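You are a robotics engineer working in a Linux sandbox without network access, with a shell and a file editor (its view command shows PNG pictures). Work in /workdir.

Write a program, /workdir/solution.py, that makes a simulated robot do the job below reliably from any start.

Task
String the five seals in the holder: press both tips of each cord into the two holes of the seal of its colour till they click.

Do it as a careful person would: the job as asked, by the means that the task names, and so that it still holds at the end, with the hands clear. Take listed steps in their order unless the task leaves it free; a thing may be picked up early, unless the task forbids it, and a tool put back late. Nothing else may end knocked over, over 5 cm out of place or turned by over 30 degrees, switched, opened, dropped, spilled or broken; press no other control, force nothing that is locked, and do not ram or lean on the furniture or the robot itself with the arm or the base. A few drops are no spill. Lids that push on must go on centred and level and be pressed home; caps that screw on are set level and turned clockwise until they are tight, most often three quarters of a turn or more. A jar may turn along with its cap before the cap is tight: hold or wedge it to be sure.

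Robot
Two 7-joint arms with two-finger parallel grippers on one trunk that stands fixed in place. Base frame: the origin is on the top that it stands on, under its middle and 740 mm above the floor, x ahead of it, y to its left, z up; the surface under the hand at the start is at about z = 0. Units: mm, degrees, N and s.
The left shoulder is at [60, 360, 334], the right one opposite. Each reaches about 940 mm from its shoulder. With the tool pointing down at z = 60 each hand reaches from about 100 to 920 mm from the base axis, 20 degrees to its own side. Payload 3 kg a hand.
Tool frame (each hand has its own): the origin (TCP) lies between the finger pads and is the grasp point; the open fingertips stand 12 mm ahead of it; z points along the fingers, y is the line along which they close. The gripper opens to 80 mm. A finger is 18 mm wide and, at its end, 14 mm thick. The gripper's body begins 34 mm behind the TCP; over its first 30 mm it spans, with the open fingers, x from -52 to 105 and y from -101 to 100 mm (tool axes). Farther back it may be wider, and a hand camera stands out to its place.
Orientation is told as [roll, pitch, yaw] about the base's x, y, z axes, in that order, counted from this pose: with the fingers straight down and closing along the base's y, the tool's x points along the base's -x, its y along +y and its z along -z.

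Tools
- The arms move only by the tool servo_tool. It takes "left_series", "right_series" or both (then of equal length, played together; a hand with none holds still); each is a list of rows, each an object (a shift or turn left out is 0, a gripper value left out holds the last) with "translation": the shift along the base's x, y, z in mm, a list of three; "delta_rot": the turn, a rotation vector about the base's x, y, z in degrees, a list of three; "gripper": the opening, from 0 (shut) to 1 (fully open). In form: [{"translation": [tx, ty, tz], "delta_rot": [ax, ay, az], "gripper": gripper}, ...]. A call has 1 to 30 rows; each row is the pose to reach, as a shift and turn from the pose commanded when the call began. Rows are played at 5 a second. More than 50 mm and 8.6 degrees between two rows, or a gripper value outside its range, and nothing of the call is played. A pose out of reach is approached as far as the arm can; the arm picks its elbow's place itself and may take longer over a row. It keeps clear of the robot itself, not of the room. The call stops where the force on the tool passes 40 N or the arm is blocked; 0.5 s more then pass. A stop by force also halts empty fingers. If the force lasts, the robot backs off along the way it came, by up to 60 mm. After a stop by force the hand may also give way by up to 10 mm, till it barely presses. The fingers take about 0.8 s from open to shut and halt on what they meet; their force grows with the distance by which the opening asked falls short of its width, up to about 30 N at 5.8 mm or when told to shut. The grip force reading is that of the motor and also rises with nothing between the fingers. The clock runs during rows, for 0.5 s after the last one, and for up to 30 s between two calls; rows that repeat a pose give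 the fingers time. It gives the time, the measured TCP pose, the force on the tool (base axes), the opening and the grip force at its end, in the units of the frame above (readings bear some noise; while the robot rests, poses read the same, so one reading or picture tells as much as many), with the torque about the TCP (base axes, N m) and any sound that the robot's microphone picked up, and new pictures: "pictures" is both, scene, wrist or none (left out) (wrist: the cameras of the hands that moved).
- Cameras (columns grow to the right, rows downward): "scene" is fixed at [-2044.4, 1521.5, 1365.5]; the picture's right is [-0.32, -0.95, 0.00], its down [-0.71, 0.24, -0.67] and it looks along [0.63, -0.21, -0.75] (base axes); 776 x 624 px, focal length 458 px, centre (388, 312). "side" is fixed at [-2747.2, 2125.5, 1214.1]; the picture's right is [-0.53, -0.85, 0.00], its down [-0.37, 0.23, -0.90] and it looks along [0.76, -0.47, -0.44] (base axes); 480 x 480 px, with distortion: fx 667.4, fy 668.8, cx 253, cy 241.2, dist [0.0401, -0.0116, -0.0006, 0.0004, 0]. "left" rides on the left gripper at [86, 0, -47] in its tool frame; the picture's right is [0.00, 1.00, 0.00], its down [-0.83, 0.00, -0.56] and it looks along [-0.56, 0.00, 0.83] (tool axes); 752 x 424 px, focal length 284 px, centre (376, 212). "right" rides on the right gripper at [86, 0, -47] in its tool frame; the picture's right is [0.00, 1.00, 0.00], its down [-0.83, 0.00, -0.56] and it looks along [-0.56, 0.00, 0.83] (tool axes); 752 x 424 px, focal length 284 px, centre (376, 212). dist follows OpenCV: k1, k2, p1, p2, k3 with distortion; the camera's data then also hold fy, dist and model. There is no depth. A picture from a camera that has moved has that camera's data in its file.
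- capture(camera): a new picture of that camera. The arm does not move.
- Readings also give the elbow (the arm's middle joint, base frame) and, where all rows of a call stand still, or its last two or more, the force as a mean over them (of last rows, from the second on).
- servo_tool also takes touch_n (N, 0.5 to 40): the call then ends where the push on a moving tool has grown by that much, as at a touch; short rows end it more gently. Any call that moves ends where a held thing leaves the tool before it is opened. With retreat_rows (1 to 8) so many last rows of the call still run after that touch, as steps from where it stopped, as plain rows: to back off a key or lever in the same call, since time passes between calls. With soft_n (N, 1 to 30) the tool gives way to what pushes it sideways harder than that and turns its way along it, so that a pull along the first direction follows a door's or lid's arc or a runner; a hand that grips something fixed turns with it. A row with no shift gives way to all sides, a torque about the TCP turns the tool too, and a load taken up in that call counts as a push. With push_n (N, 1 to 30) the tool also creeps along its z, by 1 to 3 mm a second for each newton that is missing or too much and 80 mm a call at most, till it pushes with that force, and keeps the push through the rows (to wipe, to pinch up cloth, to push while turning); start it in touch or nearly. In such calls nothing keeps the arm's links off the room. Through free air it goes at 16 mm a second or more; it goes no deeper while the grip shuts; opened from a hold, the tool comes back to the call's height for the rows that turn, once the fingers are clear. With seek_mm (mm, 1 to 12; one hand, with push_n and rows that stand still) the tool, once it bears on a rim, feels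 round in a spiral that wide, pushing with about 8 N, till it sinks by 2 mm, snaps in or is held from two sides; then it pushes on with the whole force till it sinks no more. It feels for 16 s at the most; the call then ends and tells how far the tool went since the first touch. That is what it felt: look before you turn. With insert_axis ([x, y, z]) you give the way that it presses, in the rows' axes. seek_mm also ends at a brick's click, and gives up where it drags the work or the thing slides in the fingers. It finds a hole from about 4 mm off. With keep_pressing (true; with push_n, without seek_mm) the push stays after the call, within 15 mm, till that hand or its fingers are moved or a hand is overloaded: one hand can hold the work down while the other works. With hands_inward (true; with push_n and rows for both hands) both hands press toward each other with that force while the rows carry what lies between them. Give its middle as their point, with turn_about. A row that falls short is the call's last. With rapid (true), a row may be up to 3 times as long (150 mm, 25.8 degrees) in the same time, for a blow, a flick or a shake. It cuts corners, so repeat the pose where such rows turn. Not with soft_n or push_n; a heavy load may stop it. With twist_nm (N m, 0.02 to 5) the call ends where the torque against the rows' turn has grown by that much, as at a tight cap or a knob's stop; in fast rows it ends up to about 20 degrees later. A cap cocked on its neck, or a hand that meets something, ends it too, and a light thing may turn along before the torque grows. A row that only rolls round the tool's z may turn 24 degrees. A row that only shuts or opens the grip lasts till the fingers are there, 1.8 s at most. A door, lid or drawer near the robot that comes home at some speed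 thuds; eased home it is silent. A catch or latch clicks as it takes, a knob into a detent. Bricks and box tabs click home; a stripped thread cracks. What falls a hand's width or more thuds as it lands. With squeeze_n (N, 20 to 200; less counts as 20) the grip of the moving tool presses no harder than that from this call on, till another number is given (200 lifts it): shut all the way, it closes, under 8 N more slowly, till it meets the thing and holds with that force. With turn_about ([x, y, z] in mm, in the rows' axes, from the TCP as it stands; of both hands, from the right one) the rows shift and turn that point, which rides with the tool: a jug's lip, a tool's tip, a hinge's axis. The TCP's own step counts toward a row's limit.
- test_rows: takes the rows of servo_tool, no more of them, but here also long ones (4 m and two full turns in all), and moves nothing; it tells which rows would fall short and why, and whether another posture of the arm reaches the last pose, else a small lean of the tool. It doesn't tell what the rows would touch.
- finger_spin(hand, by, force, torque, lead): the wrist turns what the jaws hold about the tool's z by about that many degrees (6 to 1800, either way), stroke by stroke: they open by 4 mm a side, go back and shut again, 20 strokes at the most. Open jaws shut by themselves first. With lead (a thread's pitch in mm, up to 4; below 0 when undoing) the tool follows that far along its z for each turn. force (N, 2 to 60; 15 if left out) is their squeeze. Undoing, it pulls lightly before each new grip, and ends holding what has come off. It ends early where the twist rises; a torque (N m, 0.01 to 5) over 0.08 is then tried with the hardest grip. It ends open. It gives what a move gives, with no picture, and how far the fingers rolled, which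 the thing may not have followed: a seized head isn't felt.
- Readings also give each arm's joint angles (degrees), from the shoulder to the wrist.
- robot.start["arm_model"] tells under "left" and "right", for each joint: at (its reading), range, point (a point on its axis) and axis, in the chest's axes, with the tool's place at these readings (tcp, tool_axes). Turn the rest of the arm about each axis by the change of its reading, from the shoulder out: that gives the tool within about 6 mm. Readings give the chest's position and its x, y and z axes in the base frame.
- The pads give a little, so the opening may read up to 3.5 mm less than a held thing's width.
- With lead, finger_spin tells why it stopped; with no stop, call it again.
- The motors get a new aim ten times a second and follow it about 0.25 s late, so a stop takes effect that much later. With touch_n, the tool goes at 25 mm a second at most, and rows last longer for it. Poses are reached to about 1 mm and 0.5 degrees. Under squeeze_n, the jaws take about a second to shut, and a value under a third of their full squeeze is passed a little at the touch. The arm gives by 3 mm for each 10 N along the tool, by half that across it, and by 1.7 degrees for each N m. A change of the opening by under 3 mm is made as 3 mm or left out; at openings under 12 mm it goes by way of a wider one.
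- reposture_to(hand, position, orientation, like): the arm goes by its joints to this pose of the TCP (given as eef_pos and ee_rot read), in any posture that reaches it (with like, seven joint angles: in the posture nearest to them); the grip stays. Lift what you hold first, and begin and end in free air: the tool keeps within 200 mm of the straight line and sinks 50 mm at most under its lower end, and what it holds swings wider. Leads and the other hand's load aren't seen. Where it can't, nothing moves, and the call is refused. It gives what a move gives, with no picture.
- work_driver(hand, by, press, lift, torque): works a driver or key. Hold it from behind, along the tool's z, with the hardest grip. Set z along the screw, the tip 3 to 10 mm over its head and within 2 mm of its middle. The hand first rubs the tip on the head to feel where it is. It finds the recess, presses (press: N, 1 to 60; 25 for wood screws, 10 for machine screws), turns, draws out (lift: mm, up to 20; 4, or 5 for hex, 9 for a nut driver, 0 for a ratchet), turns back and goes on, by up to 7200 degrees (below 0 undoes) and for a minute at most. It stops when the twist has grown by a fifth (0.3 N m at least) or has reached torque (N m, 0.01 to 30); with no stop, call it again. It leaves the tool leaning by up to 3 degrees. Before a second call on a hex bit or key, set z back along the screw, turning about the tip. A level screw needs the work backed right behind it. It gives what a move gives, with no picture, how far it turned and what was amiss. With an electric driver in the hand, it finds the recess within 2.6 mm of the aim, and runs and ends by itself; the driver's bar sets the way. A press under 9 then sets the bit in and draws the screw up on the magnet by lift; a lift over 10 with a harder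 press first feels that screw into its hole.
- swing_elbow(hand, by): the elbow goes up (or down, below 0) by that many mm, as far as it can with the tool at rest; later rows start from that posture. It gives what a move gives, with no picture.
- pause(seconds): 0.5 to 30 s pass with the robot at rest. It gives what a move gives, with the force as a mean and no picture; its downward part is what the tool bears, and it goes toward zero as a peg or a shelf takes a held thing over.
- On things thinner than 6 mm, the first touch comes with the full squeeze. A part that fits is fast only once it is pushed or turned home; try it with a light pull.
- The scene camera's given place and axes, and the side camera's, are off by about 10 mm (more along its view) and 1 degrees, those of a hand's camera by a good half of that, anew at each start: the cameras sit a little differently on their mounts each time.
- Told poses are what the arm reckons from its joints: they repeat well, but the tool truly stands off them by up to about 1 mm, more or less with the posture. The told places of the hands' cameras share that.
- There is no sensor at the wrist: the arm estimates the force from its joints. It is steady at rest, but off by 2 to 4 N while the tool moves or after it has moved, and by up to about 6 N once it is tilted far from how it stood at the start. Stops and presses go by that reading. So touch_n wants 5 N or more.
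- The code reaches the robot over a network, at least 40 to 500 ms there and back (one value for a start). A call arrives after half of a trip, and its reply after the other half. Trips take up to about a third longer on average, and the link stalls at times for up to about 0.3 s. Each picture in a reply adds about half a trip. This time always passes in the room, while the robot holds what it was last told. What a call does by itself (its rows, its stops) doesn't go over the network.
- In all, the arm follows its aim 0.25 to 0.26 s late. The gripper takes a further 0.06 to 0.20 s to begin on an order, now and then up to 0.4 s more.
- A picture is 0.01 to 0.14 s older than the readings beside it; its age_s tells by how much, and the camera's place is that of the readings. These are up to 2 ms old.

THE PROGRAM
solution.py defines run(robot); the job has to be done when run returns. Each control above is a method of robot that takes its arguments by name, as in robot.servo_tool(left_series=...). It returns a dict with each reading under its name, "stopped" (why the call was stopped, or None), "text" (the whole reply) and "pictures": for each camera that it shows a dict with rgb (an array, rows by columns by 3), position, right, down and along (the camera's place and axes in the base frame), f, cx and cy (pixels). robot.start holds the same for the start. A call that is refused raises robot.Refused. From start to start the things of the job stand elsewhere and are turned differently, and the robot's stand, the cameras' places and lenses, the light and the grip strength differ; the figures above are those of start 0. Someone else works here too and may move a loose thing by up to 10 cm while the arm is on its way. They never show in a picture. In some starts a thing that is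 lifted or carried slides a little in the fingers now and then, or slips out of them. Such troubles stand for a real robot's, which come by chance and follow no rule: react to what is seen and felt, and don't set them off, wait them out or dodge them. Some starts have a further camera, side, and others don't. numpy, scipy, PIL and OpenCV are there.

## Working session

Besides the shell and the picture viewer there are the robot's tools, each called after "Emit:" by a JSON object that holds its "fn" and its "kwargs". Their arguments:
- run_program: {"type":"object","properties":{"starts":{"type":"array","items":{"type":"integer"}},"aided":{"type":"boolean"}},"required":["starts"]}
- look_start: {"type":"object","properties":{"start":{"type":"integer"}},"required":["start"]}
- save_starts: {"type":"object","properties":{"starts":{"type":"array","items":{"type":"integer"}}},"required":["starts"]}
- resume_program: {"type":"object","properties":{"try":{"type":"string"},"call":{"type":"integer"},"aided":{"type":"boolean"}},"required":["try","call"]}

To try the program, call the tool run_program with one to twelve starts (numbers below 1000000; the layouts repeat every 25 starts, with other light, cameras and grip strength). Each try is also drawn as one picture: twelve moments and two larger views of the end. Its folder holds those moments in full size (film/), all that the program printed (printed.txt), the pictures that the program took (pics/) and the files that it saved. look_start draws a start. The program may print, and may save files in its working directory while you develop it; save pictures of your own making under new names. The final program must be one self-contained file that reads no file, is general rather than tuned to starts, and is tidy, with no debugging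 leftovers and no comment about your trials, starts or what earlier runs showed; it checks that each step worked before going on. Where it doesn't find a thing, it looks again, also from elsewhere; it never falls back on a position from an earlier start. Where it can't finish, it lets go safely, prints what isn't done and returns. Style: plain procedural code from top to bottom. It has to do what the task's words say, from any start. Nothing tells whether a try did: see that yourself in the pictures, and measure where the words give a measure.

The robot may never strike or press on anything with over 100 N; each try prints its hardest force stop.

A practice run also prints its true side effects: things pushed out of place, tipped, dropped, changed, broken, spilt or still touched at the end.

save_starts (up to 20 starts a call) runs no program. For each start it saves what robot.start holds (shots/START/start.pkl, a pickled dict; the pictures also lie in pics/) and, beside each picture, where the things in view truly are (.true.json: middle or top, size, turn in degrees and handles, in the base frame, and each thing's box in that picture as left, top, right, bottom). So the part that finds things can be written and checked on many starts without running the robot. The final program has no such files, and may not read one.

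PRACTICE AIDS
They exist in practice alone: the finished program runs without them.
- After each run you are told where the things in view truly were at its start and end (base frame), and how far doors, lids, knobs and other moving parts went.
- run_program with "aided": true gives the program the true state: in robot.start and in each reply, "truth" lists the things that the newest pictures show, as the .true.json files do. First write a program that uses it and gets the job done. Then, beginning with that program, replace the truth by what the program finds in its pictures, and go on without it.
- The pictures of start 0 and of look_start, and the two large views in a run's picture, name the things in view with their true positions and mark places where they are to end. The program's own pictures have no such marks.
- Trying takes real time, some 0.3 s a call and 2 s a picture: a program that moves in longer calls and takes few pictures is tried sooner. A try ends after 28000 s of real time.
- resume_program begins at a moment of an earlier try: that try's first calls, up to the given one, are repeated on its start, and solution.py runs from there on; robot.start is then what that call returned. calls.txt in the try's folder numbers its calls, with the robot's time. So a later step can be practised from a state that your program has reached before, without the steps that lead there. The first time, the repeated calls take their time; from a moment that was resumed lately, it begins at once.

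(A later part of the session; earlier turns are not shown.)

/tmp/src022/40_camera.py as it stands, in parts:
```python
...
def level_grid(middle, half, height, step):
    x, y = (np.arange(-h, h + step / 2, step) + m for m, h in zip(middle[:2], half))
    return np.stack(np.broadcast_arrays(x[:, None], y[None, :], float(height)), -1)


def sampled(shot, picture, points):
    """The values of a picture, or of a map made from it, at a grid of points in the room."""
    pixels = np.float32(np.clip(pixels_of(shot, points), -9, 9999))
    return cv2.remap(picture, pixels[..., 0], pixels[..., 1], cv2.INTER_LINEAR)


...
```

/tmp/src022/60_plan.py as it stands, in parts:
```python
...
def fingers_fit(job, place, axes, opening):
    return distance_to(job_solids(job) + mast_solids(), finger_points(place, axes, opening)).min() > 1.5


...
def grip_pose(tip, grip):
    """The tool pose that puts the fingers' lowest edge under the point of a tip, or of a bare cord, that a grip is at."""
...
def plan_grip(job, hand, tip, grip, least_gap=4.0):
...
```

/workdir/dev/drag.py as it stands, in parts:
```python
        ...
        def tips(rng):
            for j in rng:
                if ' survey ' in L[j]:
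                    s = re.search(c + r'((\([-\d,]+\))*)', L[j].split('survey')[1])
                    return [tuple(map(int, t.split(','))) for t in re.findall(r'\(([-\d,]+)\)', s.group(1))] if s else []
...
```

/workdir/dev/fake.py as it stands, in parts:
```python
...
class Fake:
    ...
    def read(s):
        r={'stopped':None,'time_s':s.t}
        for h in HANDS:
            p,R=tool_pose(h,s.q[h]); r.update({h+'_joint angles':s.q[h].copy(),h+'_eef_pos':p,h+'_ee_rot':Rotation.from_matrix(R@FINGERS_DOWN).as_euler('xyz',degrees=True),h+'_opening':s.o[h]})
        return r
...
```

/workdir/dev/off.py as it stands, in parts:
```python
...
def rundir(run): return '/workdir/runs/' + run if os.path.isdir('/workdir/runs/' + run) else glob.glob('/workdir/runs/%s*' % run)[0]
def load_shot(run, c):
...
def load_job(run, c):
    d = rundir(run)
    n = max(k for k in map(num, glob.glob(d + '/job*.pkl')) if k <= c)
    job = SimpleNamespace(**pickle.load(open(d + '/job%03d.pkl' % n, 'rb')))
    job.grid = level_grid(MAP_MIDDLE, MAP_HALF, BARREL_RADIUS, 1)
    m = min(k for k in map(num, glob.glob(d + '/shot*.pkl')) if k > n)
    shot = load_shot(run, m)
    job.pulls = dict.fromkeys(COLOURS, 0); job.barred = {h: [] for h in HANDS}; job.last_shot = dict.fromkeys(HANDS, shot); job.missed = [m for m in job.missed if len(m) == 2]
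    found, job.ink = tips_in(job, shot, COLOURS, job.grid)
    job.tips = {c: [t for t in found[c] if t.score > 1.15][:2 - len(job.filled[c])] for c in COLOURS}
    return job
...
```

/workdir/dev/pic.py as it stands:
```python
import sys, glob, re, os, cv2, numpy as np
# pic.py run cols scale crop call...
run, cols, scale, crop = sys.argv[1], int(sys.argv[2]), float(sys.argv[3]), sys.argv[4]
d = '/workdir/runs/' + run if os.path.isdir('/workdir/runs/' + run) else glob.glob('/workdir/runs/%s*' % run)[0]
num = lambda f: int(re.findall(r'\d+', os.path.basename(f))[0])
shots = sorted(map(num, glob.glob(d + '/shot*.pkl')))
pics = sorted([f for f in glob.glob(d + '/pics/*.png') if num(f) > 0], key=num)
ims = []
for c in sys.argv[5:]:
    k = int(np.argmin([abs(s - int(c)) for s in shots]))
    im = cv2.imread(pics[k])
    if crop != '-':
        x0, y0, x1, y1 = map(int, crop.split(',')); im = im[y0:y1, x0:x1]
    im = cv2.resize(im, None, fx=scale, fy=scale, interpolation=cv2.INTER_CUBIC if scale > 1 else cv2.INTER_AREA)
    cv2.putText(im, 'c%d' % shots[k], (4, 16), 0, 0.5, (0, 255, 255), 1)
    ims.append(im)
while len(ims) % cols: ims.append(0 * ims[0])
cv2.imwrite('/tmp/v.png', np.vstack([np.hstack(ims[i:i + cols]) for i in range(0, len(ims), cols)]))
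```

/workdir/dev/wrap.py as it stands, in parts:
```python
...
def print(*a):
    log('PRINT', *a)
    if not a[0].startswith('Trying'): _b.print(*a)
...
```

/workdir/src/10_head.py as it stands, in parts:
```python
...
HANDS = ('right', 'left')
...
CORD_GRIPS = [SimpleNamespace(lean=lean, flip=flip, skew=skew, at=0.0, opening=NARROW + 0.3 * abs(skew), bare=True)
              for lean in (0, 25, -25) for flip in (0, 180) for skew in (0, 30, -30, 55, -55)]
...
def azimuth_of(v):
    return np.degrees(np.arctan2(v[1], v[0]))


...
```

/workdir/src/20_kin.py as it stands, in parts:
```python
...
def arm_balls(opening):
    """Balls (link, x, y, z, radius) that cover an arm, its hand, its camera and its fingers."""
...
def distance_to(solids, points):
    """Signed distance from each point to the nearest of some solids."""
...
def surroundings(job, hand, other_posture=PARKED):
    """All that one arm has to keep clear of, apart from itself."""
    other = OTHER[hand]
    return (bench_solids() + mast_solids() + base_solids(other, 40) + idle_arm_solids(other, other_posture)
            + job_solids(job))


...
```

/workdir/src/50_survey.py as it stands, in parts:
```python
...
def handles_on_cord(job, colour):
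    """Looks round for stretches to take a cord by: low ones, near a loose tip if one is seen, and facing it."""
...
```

```bash
cd /workdir && L(){ awk -v a=$2 -v b=$3 '{c=substr($2,2)+0} c>=a && c<=b' runs/$1/log.txt | grep -v "views\|open \|holes\|REFUSED" | cut -c6-150; echo; }; L 026_start188 800 925; L 026_start197 1090 1140;  L 026_start198 985 1078; ls runs/026_start188/shot{8[5-9],9[0-2]}?.pkl | xargs -n1 basename | tr '\n' ' '
```

```text
c800 survey 0 wh(131,-132,180)
c800 STEP white move right [ 131. -132.    4.] (40, 0, 0) 1.5
c806 fit [ 131.1 -130.6    4.8] -178 -1 T-me [-0.1 -0.4 -0.8] yaw 91.0 tilt 90
c810 gripped 0.7 [0.3 0.1 0.7] 6.8 
c811 lay [119.2 -61.6   4. ] -180 1.2 False False
c822 survey 0 wh(119,-62,180)
c822 STEP white press right [119. -62.   4.] (45, 0, 0) 0
c829 fit [119.  -60.6   5.1] 179 0 T-me [-1.  -0.4 -1.1] yaw 89.0 tilt 90
c837 gripped -0.2 [ 0.5 -0.3 -0.2] 6.8  3.4:-1 2.6:-1 1.6:1 1.6:4
c840 held 0.75 0.5 brass 1.00 T-me [-0.2 -0.5  0.4] yaw 89.0 tilt 90
c840 press 0 -40 42
c849 held 0.0 0.25 brass 1.00 T-me [ 1.1  0.5 -0.4] yaw -108.0 tilt 0
c852 above 0 0 [ 271.  -142.2   54.1] T-me [0.5 0.7 0.2] yaw -108.0 tilt 1
c859 probe -1  4.1:-0 3.1:-0 1.7:2 0.9:4 0.1:6 -0.2:9
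c859 pushed False d[0.3 0.3] f[ 2. -0.] 
c872 tail -10 0 [-0.4  0.4  4.5]  11.2:-1 9.7:-2 8.4:1 8.1:7 T-me [-0.   1.2  4.4] yaw -109.0 tilt 2 0.0
c876 HEARD snap
c878 tailed True d[0.2 0.1] f[0. 1.]  8.4:2 7.8:9 6.8:10 4.8:8 T-me [-0.   1.2  0.4] yaw -109.0 tilt 3 0.0
c883 drawn 71
c889 survey 0 bl(198,-148,20)(211,-185,20)
c889 STEP blue move right [ 198.8 -149.     4. ] (0, 180, 0) 4.5
c897 fit [ 197.8 -147.4    4. ] 18 2 T-me [ 1.2 -0.6  0. ] yaw -71.0 tilt 90
c901 gripped 1.6 [0.6 0.3 1.7] 6.8 
c902 lay [131.9  29.4   4. ] -180 0.2 True False
c902 detour 1 [18.0, 20.0, 53.0, 158.0, 122.0, -18.0, -71.0] [9.0, 27.0, 54.0, 149.0, -59.0, 26.0, -64.0]
c918 survey 0 bl(130,29,180)(192,-108,-100)
c918 STEP blue move right [130.  29.   4.] (0, 180, 0) 6.6
c925 fit [131.8  29.2   4.8] 179 2 T-me [-1.8  0.8 -0.8] yaw 90.0 tilt 90

c1096 held -0.5 0.25 brass 1.00 T-me [-0.6  0.9  0.2] yaw 13.0 tilt 1
c1099 above 0 0 [270.5 120.3  54. ] T-me [-0.   1.6 -0.1] yaw 13.0 tilt 1
c1106 probe -1  4.2:0 3.5:1 2.1:2 1.4:3 0.4:6 -0.2:6
c1106 pushed False d[ 0.  -0.1] f[ 1. -1.] 
c1122 tail 0 12 [-0.5 -0.2  2.5]  12.2:-1 10.8:0 9.0:-2 7.8:-1 7.1:-0 7.0:2 6.7:6 T-me [-0.5 -0.3  2.5] yaw 12.0 tilt 5 0.0
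c1125 HEARD snap
c1127 tailed True d[0.1 0.2] f[1. 1.]  6.3:4 6.0:6 5.5:8 T-me [ 0.5 -0.3  1.5] yaw 13.0 tilt 4 0.0
c1132 HEARD pop
c1132 drawn 70
c1138 survey 0 

c989 fit [132.3 151.2   4.3] 155 -3 T-me [-0.3 -0.2 -0.3] yaw -115.0 tilt 90
c997 gripped -0.1 [ 0.2  0.5 -0.2] 6.8  3.4:-2 2.5:-2 1.7:-1 1.7:2
c1000 held 0.0 0.0 brass 1.00 T-me [-0.4  0.1 -0.2] yaw -115.0 tilt 90
c1000 press 0 33 35
c1012 held -0.25 0.0 brass 1.00 T-me [ 0.1  0.3 -0.7] yaw 100.0 tilt 1
c1015 above 0 0 [271.  230.   53.9] T-me [ 0.  -0.6 -0.2] yaw 100.0 tilt 1
c1024 probe 1  4.6:1 3.1:2 2.6:4 2.2:6 1.8:9 0.9:11 0.4:14 0.1:15
c1025 pushed False d[0.4 0.7] f[ 1. -7.]  -0.4:17
c1038 tail 0 0 [-0.3  0.4  4.4]  10.9:1 9.7:0 8.8:3 8.4:6 T-me [-0.  -1.   4.6] yaw 100.0 tilt 2 1.2
c1046 HEARD snap
c1048 tailed True d[-0.3  0.5] f[ 0. -4.]  8.8:4 8.6:4 8.5:8 8.4:11 8.4:14 8.3:17 5.8:17 4.8:15 T-me [-0.   0.   0.6] yaw 100.0 tilt 3 1.2
c1053 drawn 56
c1059 survey 0 re(241,166,110)
c1059 STEP red pull 16
c1076 fit [240.4 165.9   4.9] 111 -4 T-me [ 0.6  0.1 -0.9] yaw 22.0 tilt 90
c1076 stretches 5 [([246.0, 142.0, 13.0], 2.1), ([248.0, 157.0, 43.0], 6.1), ([249.0, 169.0, 43.0], 6.4), ([248.0, 196.0, 40.0], 7.6), ([249.0, 2
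c1076 PRINT Trying again: the red cord cannot be taken as it lies.

shot852.pkl shot872.pkl shot878.pkl shot885.pkl shot889.pkl shot894.pkl shot897.pkl shot918.pkl shot922.pkl shot925.pkl 
```

```bash
cd /workdir && python3 dev/pic.py 026_start188 3 0.8 100,0,652,424 889 897 918 && cp /tmp/v.png /tmp/v1.png; python3 dev/pic.py 026_start197 3 0.8 100,0,652,424 1099 1127 1134 && cp /tmp/v.png /tmp/v2.png; python3 dev/pic.py 026_start198 3 0.8 100,0,652,424 983 1015 1059; python3 -c "
import cv2,numpy as np
cv2.imwrite('/tmp/v.png',np.vstack([cv2.imread('/tmp/v%s.png'%k) for k in ('1','2','')]))"
```

```text
(no output)
```

View /tmp/v.png

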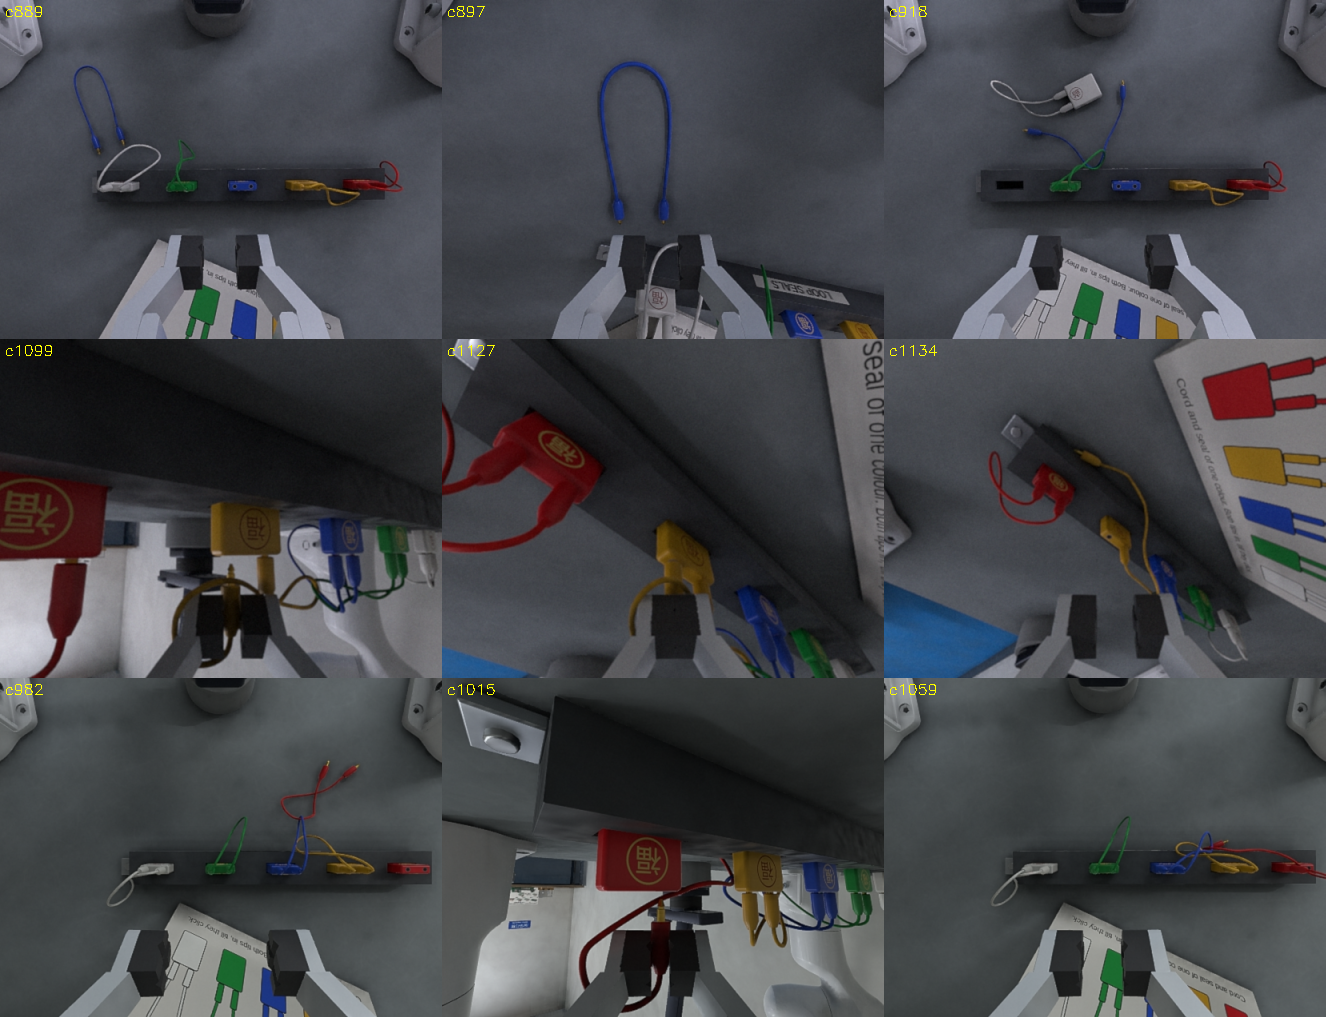

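```bash
cd /workdir && cat > /tmp/p13.py <<'E'
exec(open('/workdir/dev/off.py').read())
from collections import Counter
def stretches_at(run,c0,c1,colour):
    job=load_job(run,c0)
    cs=[k for k in sorted(map(num,glob.glob(rundir(run)+'/shot*.pkl'))) if c0<k<=c1]
    shots=[load_shot(run,k) for k in cs]
    global shots_round
    shots_round=lambda job,t: iter(shots)
    return job,handles_on_cord(job,colour)
if __name__=='__main__':
  for run,c0,c1,colour in (('026_start198',1059,1076,'red'),('026_start197',1276,1293,'gold')):
    job,S=stretches_at(run,c0,c1,colour)
    print([(t.centre,round(azimuth_of(t.way))) for t in job.tips[colour]], job.things['chart'][0][0])
    B=arm_balls(15)
    for s in S:
        why=Counter()
        for g in CORD_GRIPS:
            place,axes=grip_pose(s,g)
            if not fingers_fit(job,place,axes,g.opening): why['fingers']+=1; continue
            b=B[B[:,0]==6][:-4]; gap=distance_to(surroundings(job,'right'),place+b[:,1:4]@axes.T)-b[:,4]
            if gap.min()<4: why['hand%d'%(gap.min()//4*4)]+=1; continue
            why['ok' if any(plan_grip(job,h,s,g) for h in HANDS) else 'arm']+=1
        print(s.centre,s.way,round(s.cost,1),dict(why))
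E
python3 /tmp/p13.py 2>&1 | cut -c1-420; python3 dev/pic.py 026_start198 3 0.8 100,0,652,424 1063 1067 1073 && cp /tmp/v.png /tmp/v1.png; python3 dev/pic.py 026_start197 3 0.8 100,0,652,424 1276 1282 1289; python3 -c "
import cv2,numpy as np
cv2.imwrite('/tmp/v.png',np.vstack([cv2.imread('/tmp/v%s.png'%k) for k in ('1','')]))"
```

```text
fit [240.4 165.9   4.9] 111 -4 
stretches 5 [([246.0, 142.0, 13.0], 2.1), ([248.0, 157.0, 43.0], 6.1), ([249.0, 169.0, 43.0], 6.4), ([248.0, 196.0, 40.0], 7.6), ([249.0, 208.0, 43.0], 8.9), ([251.0, 215.0, 44.0], 9.7), ([254.0, 220.0, 49.0], 10.6), ([257.0, 226.0, 52.0], 11.4)]
[(array([241.4, 166.5,   4. ]), 110)] [436.3  55.9  84.8]
[247.9 195.5  40. ] [-0.  -1.  -0.1] 7.6 {'ok': 4, 'fingers': 22, 'hand-4': 4}
[247.9 156.5  43. ] [-0.2 -1.  -0.1] 6.1 {'fingers': 28, 'hand0': 2}
[249.4 168.5  43. ] [-0.  -1.   0.1] 6.4 {'fingers': 30}
[246.4 141.5  13. ] [ 0.1  0.4 -0.9] 2.1 {'fingers': 30}
fit [299.1 178.2   5.9] 103 4 
stretches 5 [([308.0, 146.0, 2.0], 2.0), ([311.0, 139.0, 2.0], 2.8), ([313.0, 131.0, 2.0], 3.6), ([311.0, 122.0, 7.0], 4.7), ([310.0, 115.0, 10.0], 5.5), ([308.0, 107.0, 13.0], 6.4), ([307.0, 103.0, 19.0], 7.3)]
[(array([300.5, 173. ,   4. ]), 100)] [410.8  38.3  84.8]
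[311.5 139.    2.5] [-0.2  1.   0. ] 2.8 {'fingers': 30}
[313.  131.5   2.5] [ 0.   0.9 -0.4] 3.6 {'fingers': 30}
[311.5 122.5   7. ] [ 0.2  0.9 -0.4] 4.7 {'fingers': 30}
[310. 115.  10.] [ 0.2  0.9 -0.4] 5.5 {'fingers': 30}
[308.5 146.5   2.5] [-0.4  0.9  0. ] 2.0 {'fingers': 30}
[308.5 107.5  13. ] [ 0.3  0.9 -0.4] 6.4 {'fingers': 30}
[307. 103.  19.] [ 0.4  0.8 -0.5] 7.3 {'fingers': 30}
```

View /tmp/v.png

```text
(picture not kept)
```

```bash
cd /workdir && grep "STEP" runs/026_start197/log.txt | cut -c6-70 | awk '{printf "%s; ", $0}' | sed 's/STEP //g; s/right //g; s/  */ /g' | cut -c1-1700; echo; python3 dev/pic.py 026_start197 4 0.9 190,40,560,290 $(grep "STEP" runs/026_start197/log.txt | awk '{c=substr($2,2)+0; if (c>880 && c<1100) printf "%d ", c}')
```

```text
c34 blue move [ 123. -147. 4.] (0, 0, 0) 3.3; c63 blue move [144.7 2.5 4. ] (0, 0, 0) 1.1; c89 blue press [130. 115. 4.] (45, 0, 0) 0; c156 blue press [116. 72. 4.] (45, 0, 0) 0; c221 white move [199.1 64.7 4. ] (0, 180, 0) 1.5; c247 white move [171.6 12.5 4. ] (20, 0, 0) 1.8; c274 white press [ 118. -171. 4.] (45, 0, 0) 0; c341 white move [ 133. -134. 4.] (40, 0, 0) 1.6; c365 white press [ 131. -101. 4.] (45, 0, 0) 0; c431 green move [181. 159. 4.] (0, 180, 0) 1.2; c457 green move [142.9 102.4 4. ] (40, 0, 0) 7.5; c483 green move [120.3 9.3 4. ] (-15, 180, 0) 2.5; c511 green press [101.4 -64.9 4. ] (45, 0, 0) 0; c584 green press [ 120.2 -120.6 4. ] (45, 0, 0) 0; c652 red move [133.6 -19.1 4. ] (20, 180, 0) 2.3; c677 red move [147.1 1.1 4. ] (40, 0, -45) 7.2; c701 red press [132. 105. 4.] (45, 0, 0) 0; c766 red press [131. 151. 4.] (45, 0, 0) 0; c816 gold move [139.3 51.9 4. ] (0, 180, -25) 4.6; c841 gold move [182.8 12.1 4. ] (0, 0, -45) 6.3; c869 gold move [126.1 69.7 4. ] (20, 0, 0) 1.5; c892 gold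 move [193. 56.7 4. ] (20, 180, 25) 5.2; c916 gold move [200.5 66. 4. ] (20, 180, 45) 7.1; c940 gold press [105.5 145.3 4. ] (45, 0, 0) 0; c1017 gold move [219.7 18. 4. ] (0, 180, 25) 9.5; c1042 gold move [139.2 162.7 4. ] (-15, 180, 0) 1.6; c1069 gold press [118. 38. 4.] (45, 0, 0) 0; c1238 gold move [294.9 156.8 34. ] (0, 180, 0) 5.1; c1250 gold move [296.1 157. 34. ] (-15, 180, 25) 11.; c1264 gold move [295.1 156.8 34. ] (0, 180, 0) 15.3; c1276 gold pull 16; c1298 gold move [295.1 157.8 34. ] (0, 0, 0) 19.7; c1315 gold pull 20; c1338 gold pull 24; 
```

View /tmp/v.png

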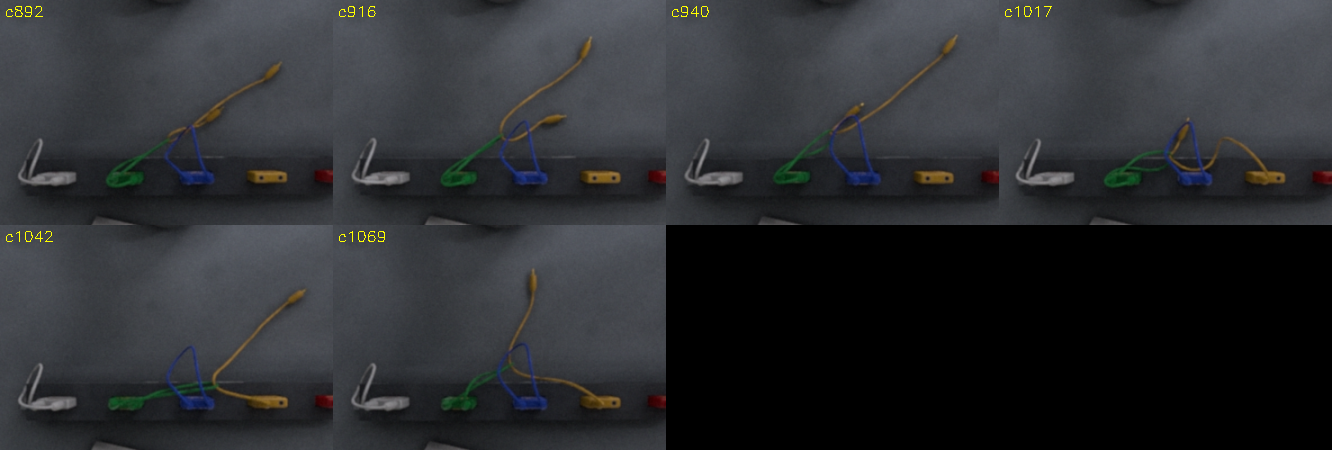

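```bash
cd /workdir && python3 dev/pic.py 026_start197 4 0.9 190,0,560,260 431 457 483 511 584 652 816 841
```

```text
(no output)
```

View /tmp/v.png

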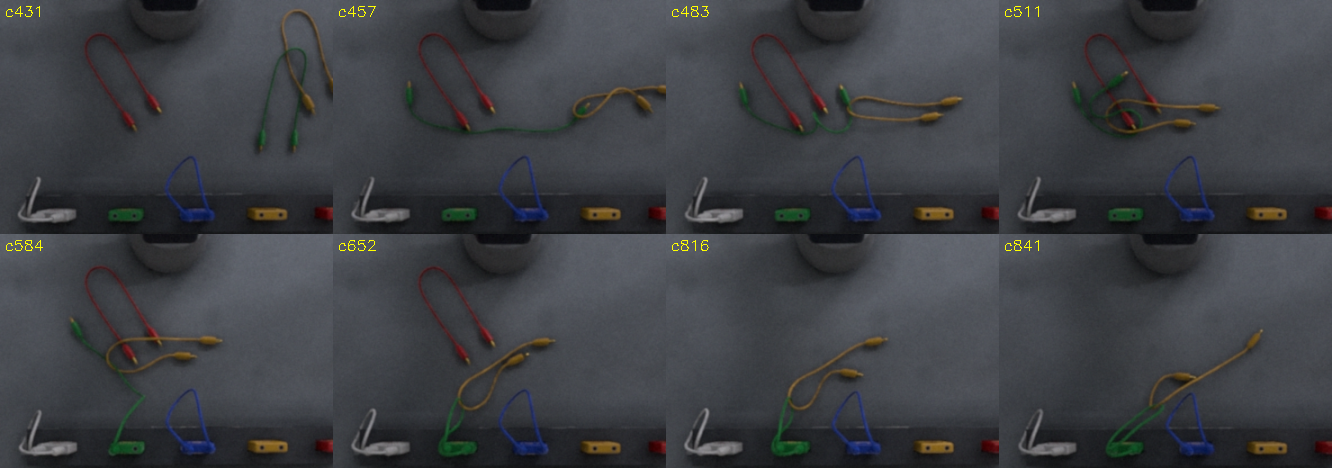

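```bash
cd /workdir && cat > /tmp/p14.py <<'E'
exec(open('/workdir/dev/off.py').read())
runs={}
for d in sorted(glob.glob('/workdir/runs/02[236]_*')):
    runs[int(d.split('start')[1])%25]=os.path.basename(d)
ims=[]
for k in sorted(runs):
    d=runs[k]; first=min(map(num,glob.glob(rundir(d)+'/job*.pkl')))
    m=min(x for x in map(num,glob.glob(rundir(d)+'/shot*.pkl')) if x>first)
    s=load_shot(d,m); g=level_grid(np.array([175.,0]),(195,290),2,1.0)
    a=np.uint8(np.clip(sampled(s,s.rgb,g)*90,0,255))[...,::-1].copy()
    a=cv2.resize(a,(300,202),interpolation=cv2.INTER_AREA)
    cv2.putText(a,str(k),(3,196),0,0.5,(0,255,255),1); ims.append(a)
cv2.imwrite('/tmp/v.png',np.vstack([np.hstack(ims[i:i+5]) for i in range(0,25,5)]))
E
python3 /tmp/p14.py
```

```text
(no output)
```

```bash
cd /workdir && wc -l src/*.py && cat src/10_head.py src/60_plan.py
```

```text
  104 src/10_head.py
  211 src/20_kin.py
  218 src/30_motion.py
  137 src/40_camera.py
  240 src/45_tips.py
  266 src/50_survey.py
  220 src/60_plan.py
  335 src/70_act.py
  125 src/80_run.py
 1856 total
"""Strings five loop seals: both tips of each cord go into the seal of its colour.

A tip lies on the bench but goes in upright.  So it is taken with the hand leaning
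one way and pressed home with the hand leaning the other way.  A tip that cannot be
taken like that is first laid down where it can.  Units are mm, degrees and N.
"""
from contextlib import suppress
from itertools import combinations, islice, product
from types import SimpleNamespace

import cv2
import numpy as np
from scipy.optimize import least_squares
from scipy.spatial.transform import Rotation

HANDS = ('right', 'left')
SIDE = {'left': 1, 'right': -1}
OTHER = {'left': 'right', 'right': 'left'}
COLOURS = ('red', 'gold', 'blue', 'green', 'white')
UP = np.array([0.0, 0.0, 1.0])

# The arms.
LIMITS = np.array([[-164, 164], [-99, 99], [-164, 164], [38, 174], [-164, 164], [-33, 179], [-209, 119]], float)
UPPER_ARM, FOREARM, ELBOW_OFFSET, WRIST_OFFSET, WRIST_TO_TCP = 316.0, 384.0, 82.5, 88.0, 207.0
FINGERS_DOWN = np.diag([-1.0, 1.0, -1.0])
CAMERA_PLACE, CAMERA_GAZE = np.array([86.0, 0.0, -47.0]), np.array([-0.45, 0.0, 0.89])
CAMERA_AXES = np.array([[0.0, -0.8269, -0.5623], [1.0, 0.0, 0.0], [0.0, -0.5623, 0.8269]])
MOUNT_SPREAD = np.array([5, 5, 5, 0.7, 0.7, 0.7, 0.4])
FINGER_OUTLINE = [[(10, -1, 13.5), (10, 15, 13.5), (10, -1, -7), (10, 16, -7)],
                  [(12, 6, -4), (12, 17, -4), (13, 12, -40), (13, 36, -40), (13, 31, -18)]]
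PARKED = np.array([40.0, -8.0, -58.0, 138.0, 0.0, 45.0, -20.0])
READY = np.array([55.0, -10.0, 0.0, 135.0, 0.0, 55.0, -45.0])

# The things of the job.  Places along a tip count from its middle toward the pin.
BARREL_RADIUS, PIN_RADIUS, CORD_RADIUS = 4.0, 1.8, 1.2
TIP_TAIL, TIP_TAPER, TIP_SHOULDER, TIP_END = -14.5, -8.5, 5.5, 14.5
TINTS = {'red': (0.69, 0.15, 0.16), 'gold': (0.53, 0.37, 0.10), 'blue': (0.16, 0.26, 0.58),
         'green': (0.17, 0.57, 0.26), 'white': (0.35, 0.33, 0.32)}
BARREL_PROFILE = [(TIP_TAIL, 1.8), (TIP_TAPER, BARREL_RADIUS), (TIP_SHOULDER, BARREL_RADIUS)]
PIN_PROFILE = [(TIP_SHOULDER, PIN_RADIUS), (11.5, PIN_RADIUS), (TIP_END, 0.7)]
# A lying tip's pattern: places along and across it, each with a weight for its colour and one for brass.
TIP_MARKS = ([(t, s, 1 / 15, 0) for t in (-9, -6, -3, 0, 3) for s in (-2.5, 0, 2.5)]
             + [(t, k * s, -0.1, 0) for t, s in ((-17, 6), (-12, 6.5), (-6, 7.5), (1, 7.5), (8.5, 4.5), (13, 4.5)) for k in (1, -1)]
             + [(t, 0, 0, 0.7 / 3) for t in (8, 10, 12)] + [(-15, 0, 0.15, 0)]
             + [(t, s, 0, -0.15) for t, s in ((18, 0), (20, 0), (17, 3.5), (17, -3.5), (10, 5), (10, -5))])
CORD_LENGTH, PIN_DEPTH = 235.0, 9.0
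SEAL_TOP, SEAL_HALF, SEAL_ROUNDING, SEAL_PITCH, HOLE_OFFSET = 54.0, np.array([5.5, 18.0]), 3.0, 80.0, 10.5
HOLDER_HALF = (23.0, 200.0, 15.0)
CHART_WIDTH, CHART_HEIGHT, CHART_LEAN = 300.0, 205.0, 30.0
MAP_MIDDLE, MAP_HALF = np.array([220.0, 0.0]), np.array([260.0, 380.0])

# How the work is done.
NARROW, WIDE = 15.0, 40.0
PRESS_GRIP = SimpleNamespace(lean=45, flip=0, skew=0, at=-7.3, opening=NARROW, bare=False)
CARRY_GRIPS = [SimpleNamespace(lean=lean, flip=flip, skew=skew, at=-2.0, opening=NARROW + 0.2 * abs(skew), bare=False)
               for lean in (0, 20, 40, -15, -30) for flip in (0, 180) for skew in (0, 25, -25, 45, -45)]
CORD_GRIPS = [SimpleNamespace(lean=lean, flip=flip, skew=skew, at=0.0, opening=NARROW + 0.3 * abs(skew), bare=True)
              for lean in (0, 25, -25) for flip in (0, 180) for skew in (0, 30, -30, 55, -55)]
PICK_LIFT, PRESS_LIFT = 45.0 * UP, 62.0 * UP
SLACK_SPAN = 170.0
ROUTE_SHARES, FREE_HEIGHT, CARRY_HEIGHT = (0, 0.2, 0.8, 1), 125.0, 95.0
PROBES = (0, -1.8, 1.8, -3.6, 3.6)
TIP_FIT, PROUD_LEAD = 0.42, 0.04
MOST_STEPS, MOST_SETBACKS = 70, 9
MOST_STEPS = 50  #D
CALIBRATION_VIEWS = [(180, 34, 350, 0), (100, 20, 210, -30), (-170, 0, 220, 60), (-90, 42, 210, -30),
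                     (-130, 25, 260, 0), (135, 25, 260, 0), (180, 20, 300, 0)]
ROUND_VIEWS = [(turn, lean) for lean in (0, 27, 50) for turn in (35, -35, 100, -100, 160, -160, 0, 68, -68, 130, -130)]
SURVEY_VIEWS = [(-70, 0, 180, 34, 340), (30, 0, 180, 40, 330), (-100, -130, -150, 30, 240), (-100, 130, 150, 30, 240)]


class Setback(Exception):
    """A step did not work out; the caller looks again and tries anew."""


# ---------------------------------------------------------------- geometry

def unit(v):
    v = np.asarray(v, float)
    return v / np.maximum(np.linalg.norm(v, axis=-1, keepdims=True), 1e-9)


def rot(vector):
    return Rotation.from_rotvec(np.radians(vector)).as_matrix()


def rotvec(matrix):
    return np.degrees(Rotation.from_matrix(matrix).as_rotvec())


def heading(azimuth):
    a = np.radians(azimuth)
    return np.stack([np.cos(a), np.sin(a), 0 * a], -1)


def azimuth_of(v):
    return np.degrees(np.arctan2(v[1], v[0]))


def leaning(azimuth, lean):
    """Tool axes with the camera on the side of azimuth and the fingers leaning toward it."""
    return rot([0, 0, azimuth + 180.0]) @ rot([0, lean, 0]) @ FINGERS_DOWN


# ---------------------------------------------------------------- planning a step

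def finger_points(place, axes, opening):
    outline = [(0, 12), (7, 12), (14, 12), (0, 4), (7, 4), (15, 4), (0, -5), (8, -5), (16, -5), (10, -14), (26, -16)]
    points = [(x, side * (opening / 2 + y), z) for x in (-9, -4.5, 0, 4.5, 9) for side in (1, -1) for y, z in outline]
    return place + np.array(points) @ axes.T


def fingers_fit(job, place, axes, opening):
    return distance_to(job_solids(job) + mast_solids(), finger_points(place, axes, opening)).min() > 1.5


def ink_under(job, middle, azimuth, along, across, weights):
    """The area of cord in a rectangle of the bench, with a weight for each colour."""
    points = middle + along[:, None, None] * heading(azimuth) + across[None, :, None] * heading(azimuth + 90)
    cells = np.float32(points - job.grid[0, 0])
    return sum(weight * cv2.remap(job.ink[colour], cells[..., 1], cells[..., 0], cv2.INTER_LINEAR).sum()
               for colour, weight in weights.items())


def grip_pose(tip, grip):
    """The tool pose that puts the fingers' lowest edge under the point of a tip, or of a bare cord, that a grip is at."""
    axes = leaning(azimuth_of(tip.way) + grip.flip + grip.skew, grip.lean)
    edge = tip.centre + grip.at * tip.way - (BARREL_RADIUS + 1.5) * UP
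    if edge[2] < (0.4 if grip is PRESS_GRIP else 10):
        edge[2] = 0.4
    elif grip.bare:
        edge[2] = max(edge[2] - 3, (edge[2] > 23) * (2 * HOLDER_HALF[2] + 1.6))
    elif edge[2] > 20:
        edge[2] = max(edge[2], lowest_of(tip.centre, tip.way) + 2)
    return edge - axes @ [-9 * np.sign(grip.lean), 0, 12], axes


def in_hand(tip, place, axes):
    """A tip's place and direction in the tool's axes, once the fingers have shut on it."""
    return SimpleNamespace(colour=tip.colour, centre=(tip.centre - place) @ axes * [1, 0, 1], way=unit(tip.way @ axes * [1, 0, 1]))


def grip_clutter(job, tip, grip):
    """How much the cords and tips that lie near a tip are in the way of a grip."""
    place, axes = grip_pose(tip, grip)
    if grip.bare:
        swept = box(place - 8 * axes[:, 2], [13, grip.opening / 2 + 10, 22], axes)
        return tip.cost + (distance_to([swept], tip.crowd) < 0).sum() / 6
    beside = np.arange(7 + abs(grip.skew) / 5, grip.opening / 2 + 15)
    along = np.arange(-5.0, 6) if grip.lean > 30 else np.arange(-9.0, 10)
    middle, azimuth = tip.centre + grip.at * tip.way, azimuth_of(tip.way) + grip.skew
    cords = (ink_under(job, middle, azimuth, along, np.append(beside, -beside), dict.fromkeys(COLOURS, 1))
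             + ink_under(job, middle, azimuth, along[along < 5], np.arange(1 - beside[0], beside[0]),
                         {colour: 0.6 for colour in COLOURS if colour != tip.colour}))
    others = [rod(other.centre - 10 * other.way, other.centre + 11 * other.way, BARREL_RADIUS)
              for tips in job.tips.values() for other in tips
              if other.colour != tip.colour or np.linalg.norm(other.centre - tip.centre) > 7]
    return cords / len(along) + 12 * (distance_to(others, finger_points(place, axes, grip.opening)).min() < 1)


def plan_grip(job, hand, tip, grip, least_gap=4.0):
    place, axes = grip_pose(tip, grip)
    plan = fingers_fit(job, place, axes, grip.opening) and reach(job, hand, place, axes, grip.opening, PICK_LIFT, least_gap)
    if not plan:
        return None
    plan.tip, plan.grip = tip, grip
    return plan


def press_options(job, hand, held, hole):
    """The ways to press a held tip into a hole, from behind the holder or from before it.

    The camera is on the side of the hole that is filled last, so that the fingers stay clear of the first tip."""
    holes = job.holes[held.colour]
    camera_side = 1 if bool(job.filled[held.colour]) == (hole == 1) else -1
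    beside = holes.mean(0) + camera_side * SEAL_PITCH * job.along
    crowded = any(job.filled[colour] and np.linalg.norm(pair.mean(0) - beside) < 30 for colour, pair in job.holes.items())
    lean = -np.degrees(np.arctan2(held.way[0], held.way[2]))
    for behind in (1, -1):
        for swing in (40, 48, 56, 33, 63):
            axes = leaning(azimuth_of(behind * job.back) + behind * camera_side * swing, lean)
            place = holes[hole] - axes @ (held.centre + TIP_END * held.way) - PIN_DEPTH * UP
            plan = reach(job, hand, place, axes, NARROW, PRESS_LIFT)
            if plan:
                plan.merit += 2 * behind - abs(swing - 44) / 4 - crowded * swing / 5 - abs(plan.hover[4] - 50) / 30
                plan.hole = hole
                yield plan


def leaves_room(job, held, hole):
    """Whether the other hole of a seal can still be reached once this one is filled."""
    job.filled[held.colour].append(hole)
    reachable = any(next(press_options(job, hand, held, 1 - hole), None) for hand in HANDS)
    job.filled[held.colour].pop()
    return reachable


def plan_press(job, hand, held):
    filled = job.filled[held.colour]
    holes = [1 - filled[0]] if filled else [hole for hole in (0, 1) if leaves_room(job, held, hole)]
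    return max((plan for hole in holes for plan in press_options(job, hand, held, hole)), key=lambda plan: plan.merit, default=None)


def pressing_hands(job, colour):
    """The hands that can press the next tip of a colour home, the better one first."""
    tip = SimpleNamespace(colour=colour, centre=BARREL_RADIUS * UP, way=heading(0))
    held = in_hand(tip, *grip_pose(tip, PRESS_GRIP))
    plans = [plan for plan in (plan_press(job, hand, held) for hand in HANDS) if plan]
    return [plan.hand for plan in sorted(plans, key=lambda plan: -plan.merit - 8 * (plan.hand == job.hand))]


def misses_at(job, tip, grip):
    """How often a tip could not be taken where it lies; tries with a like grip count double."""
    return sum(1 + (tried.flip == grip.flip and abs(tried.lean - grip.lean) + abs(tried.skew - grip.skew) < 30)
               for place, tried in job.missed if np.linalg.norm(tip.centre - place) < 9)


def plan_stringing(job, tip, hands, most_clutter):
    """A grip from which a tip can go straight into its seal, or None."""
    if abs(tip.way[2]) > 0.4 or grip_clutter(job, tip, PRESS_GRIP) + misses_at(job, tip, PRESS_GRIP) > most_clutter:
        return None
    return next((plan for plan in (plan_grip(job, hand, tip, PRESS_GRIP) for hand in hands) if plan), None)


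def span_to_seal(job, tip):
    return np.linalg.norm((tip.centre + TIP_TAIL * tip.way - job.holes[tip.colour].mean(0))[:2])


def resting_spots(job, colour, hands, mate):
    """Free places before a seal where a tip of its colour can lie to be taken for pressing, the best first."""
    weights = {other: 0.4 if other == colour else 1 for other in COLOURS}
    seal = job.holes[colour].mean(0) * [1, 1, 0]
    spots = []
    for ahead, aside, turn in np.mgrid[-165:-124:13, -110:111:10, -50:51:25].reshape(3, -1).T:
        azimuth = azimuth_of(-job.back) + turn
        spot = SimpleNamespace(colour=colour, centre=seal + job.frame @ [ahead, aside, BARREL_RADIUS], way=heading(azimuth))
        apart = np.linalg.norm(spot.centre - mate.centre) if mate else 60
        if span_to_seal(job, spot) < SLACK_SPAN - 10 and 40 < apart < 130:
            cords = ink_under(job, spot.centre, azimuth, np.arange(-20.0, 17), np.arange(-25.0, 26), weights)
            tried = sum(np.linalg.norm(spot.centre - earlier) < 25 for earlier in job.laid[colour])
            cramped = max(200 - min(np.linalg.norm((spot.centre - shoulder(hand))[:2]) for hand in HANDS), 0)
            spot.cost = (cords / 12 + abs(ahead + 145) / 25 + abs(aside) / 80 + abs(turn) / 40 + max(apart - 60, 0) / 30
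                         + 2 * tried + cramped / 15)
            spots.append(spot)
    for spot in sorted(spots, key=lambda spot: spot.cost):
        turned_spots = [SimpleNamespace(colour=colour, centre=spot.centre, way=rot([0, 0, a]) @ spot.way) for a in (-10, 10)]
        if any(all(plan_grip(job, hand, tip, PRESS_GRIP, 6) for tip in turned_spots) for hand in hands):
            yield spot


def plan_laying(job, hand, held, grip, spot):
    """How to lay a held tip on a spot, coming in pin first so that the cord trails behind it."""
    axes = leaning(azimuth_of(spot.way) + grip.flip, grip.lean)
    place = spot.centre - axes @ held.centre
    lowest = min(finger_points(place, axes, NARROW)[:, 2].min() - 0.6, lowest_of(spot.centre, axes @ held.way))
    for behind in (35, 0):
        plan = reach(job, hand, place - lowest * UP, axes, NARROW, PICK_LIFT - behind * spot.way)
        if plan:
            plan.spot = spot
            return plan
    return None


def plan_moving(job, tips, grips, spots, hands):
    """The best of some grips to carry one of some tips to one of some spots, or None."""
    options = [(grip_clutter(job, tip, grip) + abs(grip.skew) / 8 + abs(grip.lean) / 30 + 3 * (hand != job.hand)
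                + 4 * misses_at(job, tip, grip) + job.dice.uniform(0, 1 + 2 * job.setbacks[tip.colour]), hand, tip, grip)
               for tip in tips for grip in grips for hand in hands]
    best = None
    for cost, hand, tip, grip in sorted(options, key=lambda option: option[0]):
        if best and cost > best.cost:
            break
        plan = plan_grip(job, hand, tip, grip)
        if plan:
            held = in_hand(tip, plan.place, plan.axes)
            laying = next((way for way in (plan_laying(job, hand, held, grip, spot) for spot in spots) if way), None)
            if laying:
                plan.cost = (cost + laying.spot.cost - spots[0].cost + max(35 - plan.merit, 0) / 5
                             + np.abs(laying.hover - plan.hover).max() / 100)
                if not best or plan.cost < best.cost:
                    best = plan
    return best


def lies_over_holder(job, colour):
    """Whether a cord reaches over the holder, other than to its own seal."""
    behind = any((tip.centre - job.holder) @ job.back > -HOLDER_HALF[0] for tip in job.tips[colour])
    over = ink_under(job, job.holder, azimuth_of(job.back), np.arange(-18.0, 40), np.arange(-195.0, 195), {colour: 1})
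    return behind or (not job.filled[colour] and over > 80)


def nearer_seal(job, spot):
    """A spot for a stretch of a cord whose one end is fast: less of the cord lies between there and the seal."""
    toward = unit((job.holes[spot.colour].mean(0) - spot.centre) * [1, 1, 0])
    return SimpleNamespace(colour=spot.colour, centre=spot.centre + 45 * toward, way=-toward, cost=spot.cost)


def plan_step(job, colour):
    """What to do next with a cord: press a tip home, lay one where that can be done, or else draw the cord there."""
    hands = pressing_hands(job, colour)
    tips = sorted(job.tips[colour], key=lambda tip: -span_to_seal(job, tip))
    moves = len(job.laid[colour])
    missing = 2 - len(tips) - len(job.filled[colour])
    direct = [plan for plan in (plan_stringing(job, tip, hands, 1 + 0.7 * max(moves - 2, 0)) for tip in tips) if plan]
    ready = [plan.tip for plan in direct if span_to_seal(job, plan.tip) < SLACK_SPAN]
    for plan in direct:
        if any(tip is not plan.tip for tip in ready) or job.filled[colour] or moves + job.pulls[colour] >= 5:
            return SimpleNamespace(colour=colour, pick=plan, spots=None, trouble=0, cost=15 * missing)
    ways = [(0, mate, [tip for tip in tips if tip is not mate]) for mate in ready[:len(tips) - 1]]
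    ways += [(6 * len(ways), None, tips), (16 + 4 * job.pulls[colour], None, None)]
    draped, best = lies_over_holder(job, colour), None
    for penalty, mate, handles in ways:
        if best and best.trouble < penalty + 2:
            break
        spots = list(islice(resting_spots(job, colour, hands, mate), 14))
        plan = plan_moving(job, handles or [], CARRY_GRIPS, spots, HANDS)
        trouble = penalty + (plan.cost if plan else 0)
        if (plan or (spots and handles is None)) and (not best or trouble < best.trouble):
            whole = not mate and bool(not plan or ready or missing or np.linalg.norm(spots[0].centre - plan.tip.centre) > 120)
            best = SimpleNamespace(colour=colour, pick=plan, spots=spots, whole=whole, draped=draped, trouble=trouble,
                                   cost=trouble + spots[0].cost + spots[-1].cost + 15 * missing - 50 * draped)
    return best
```

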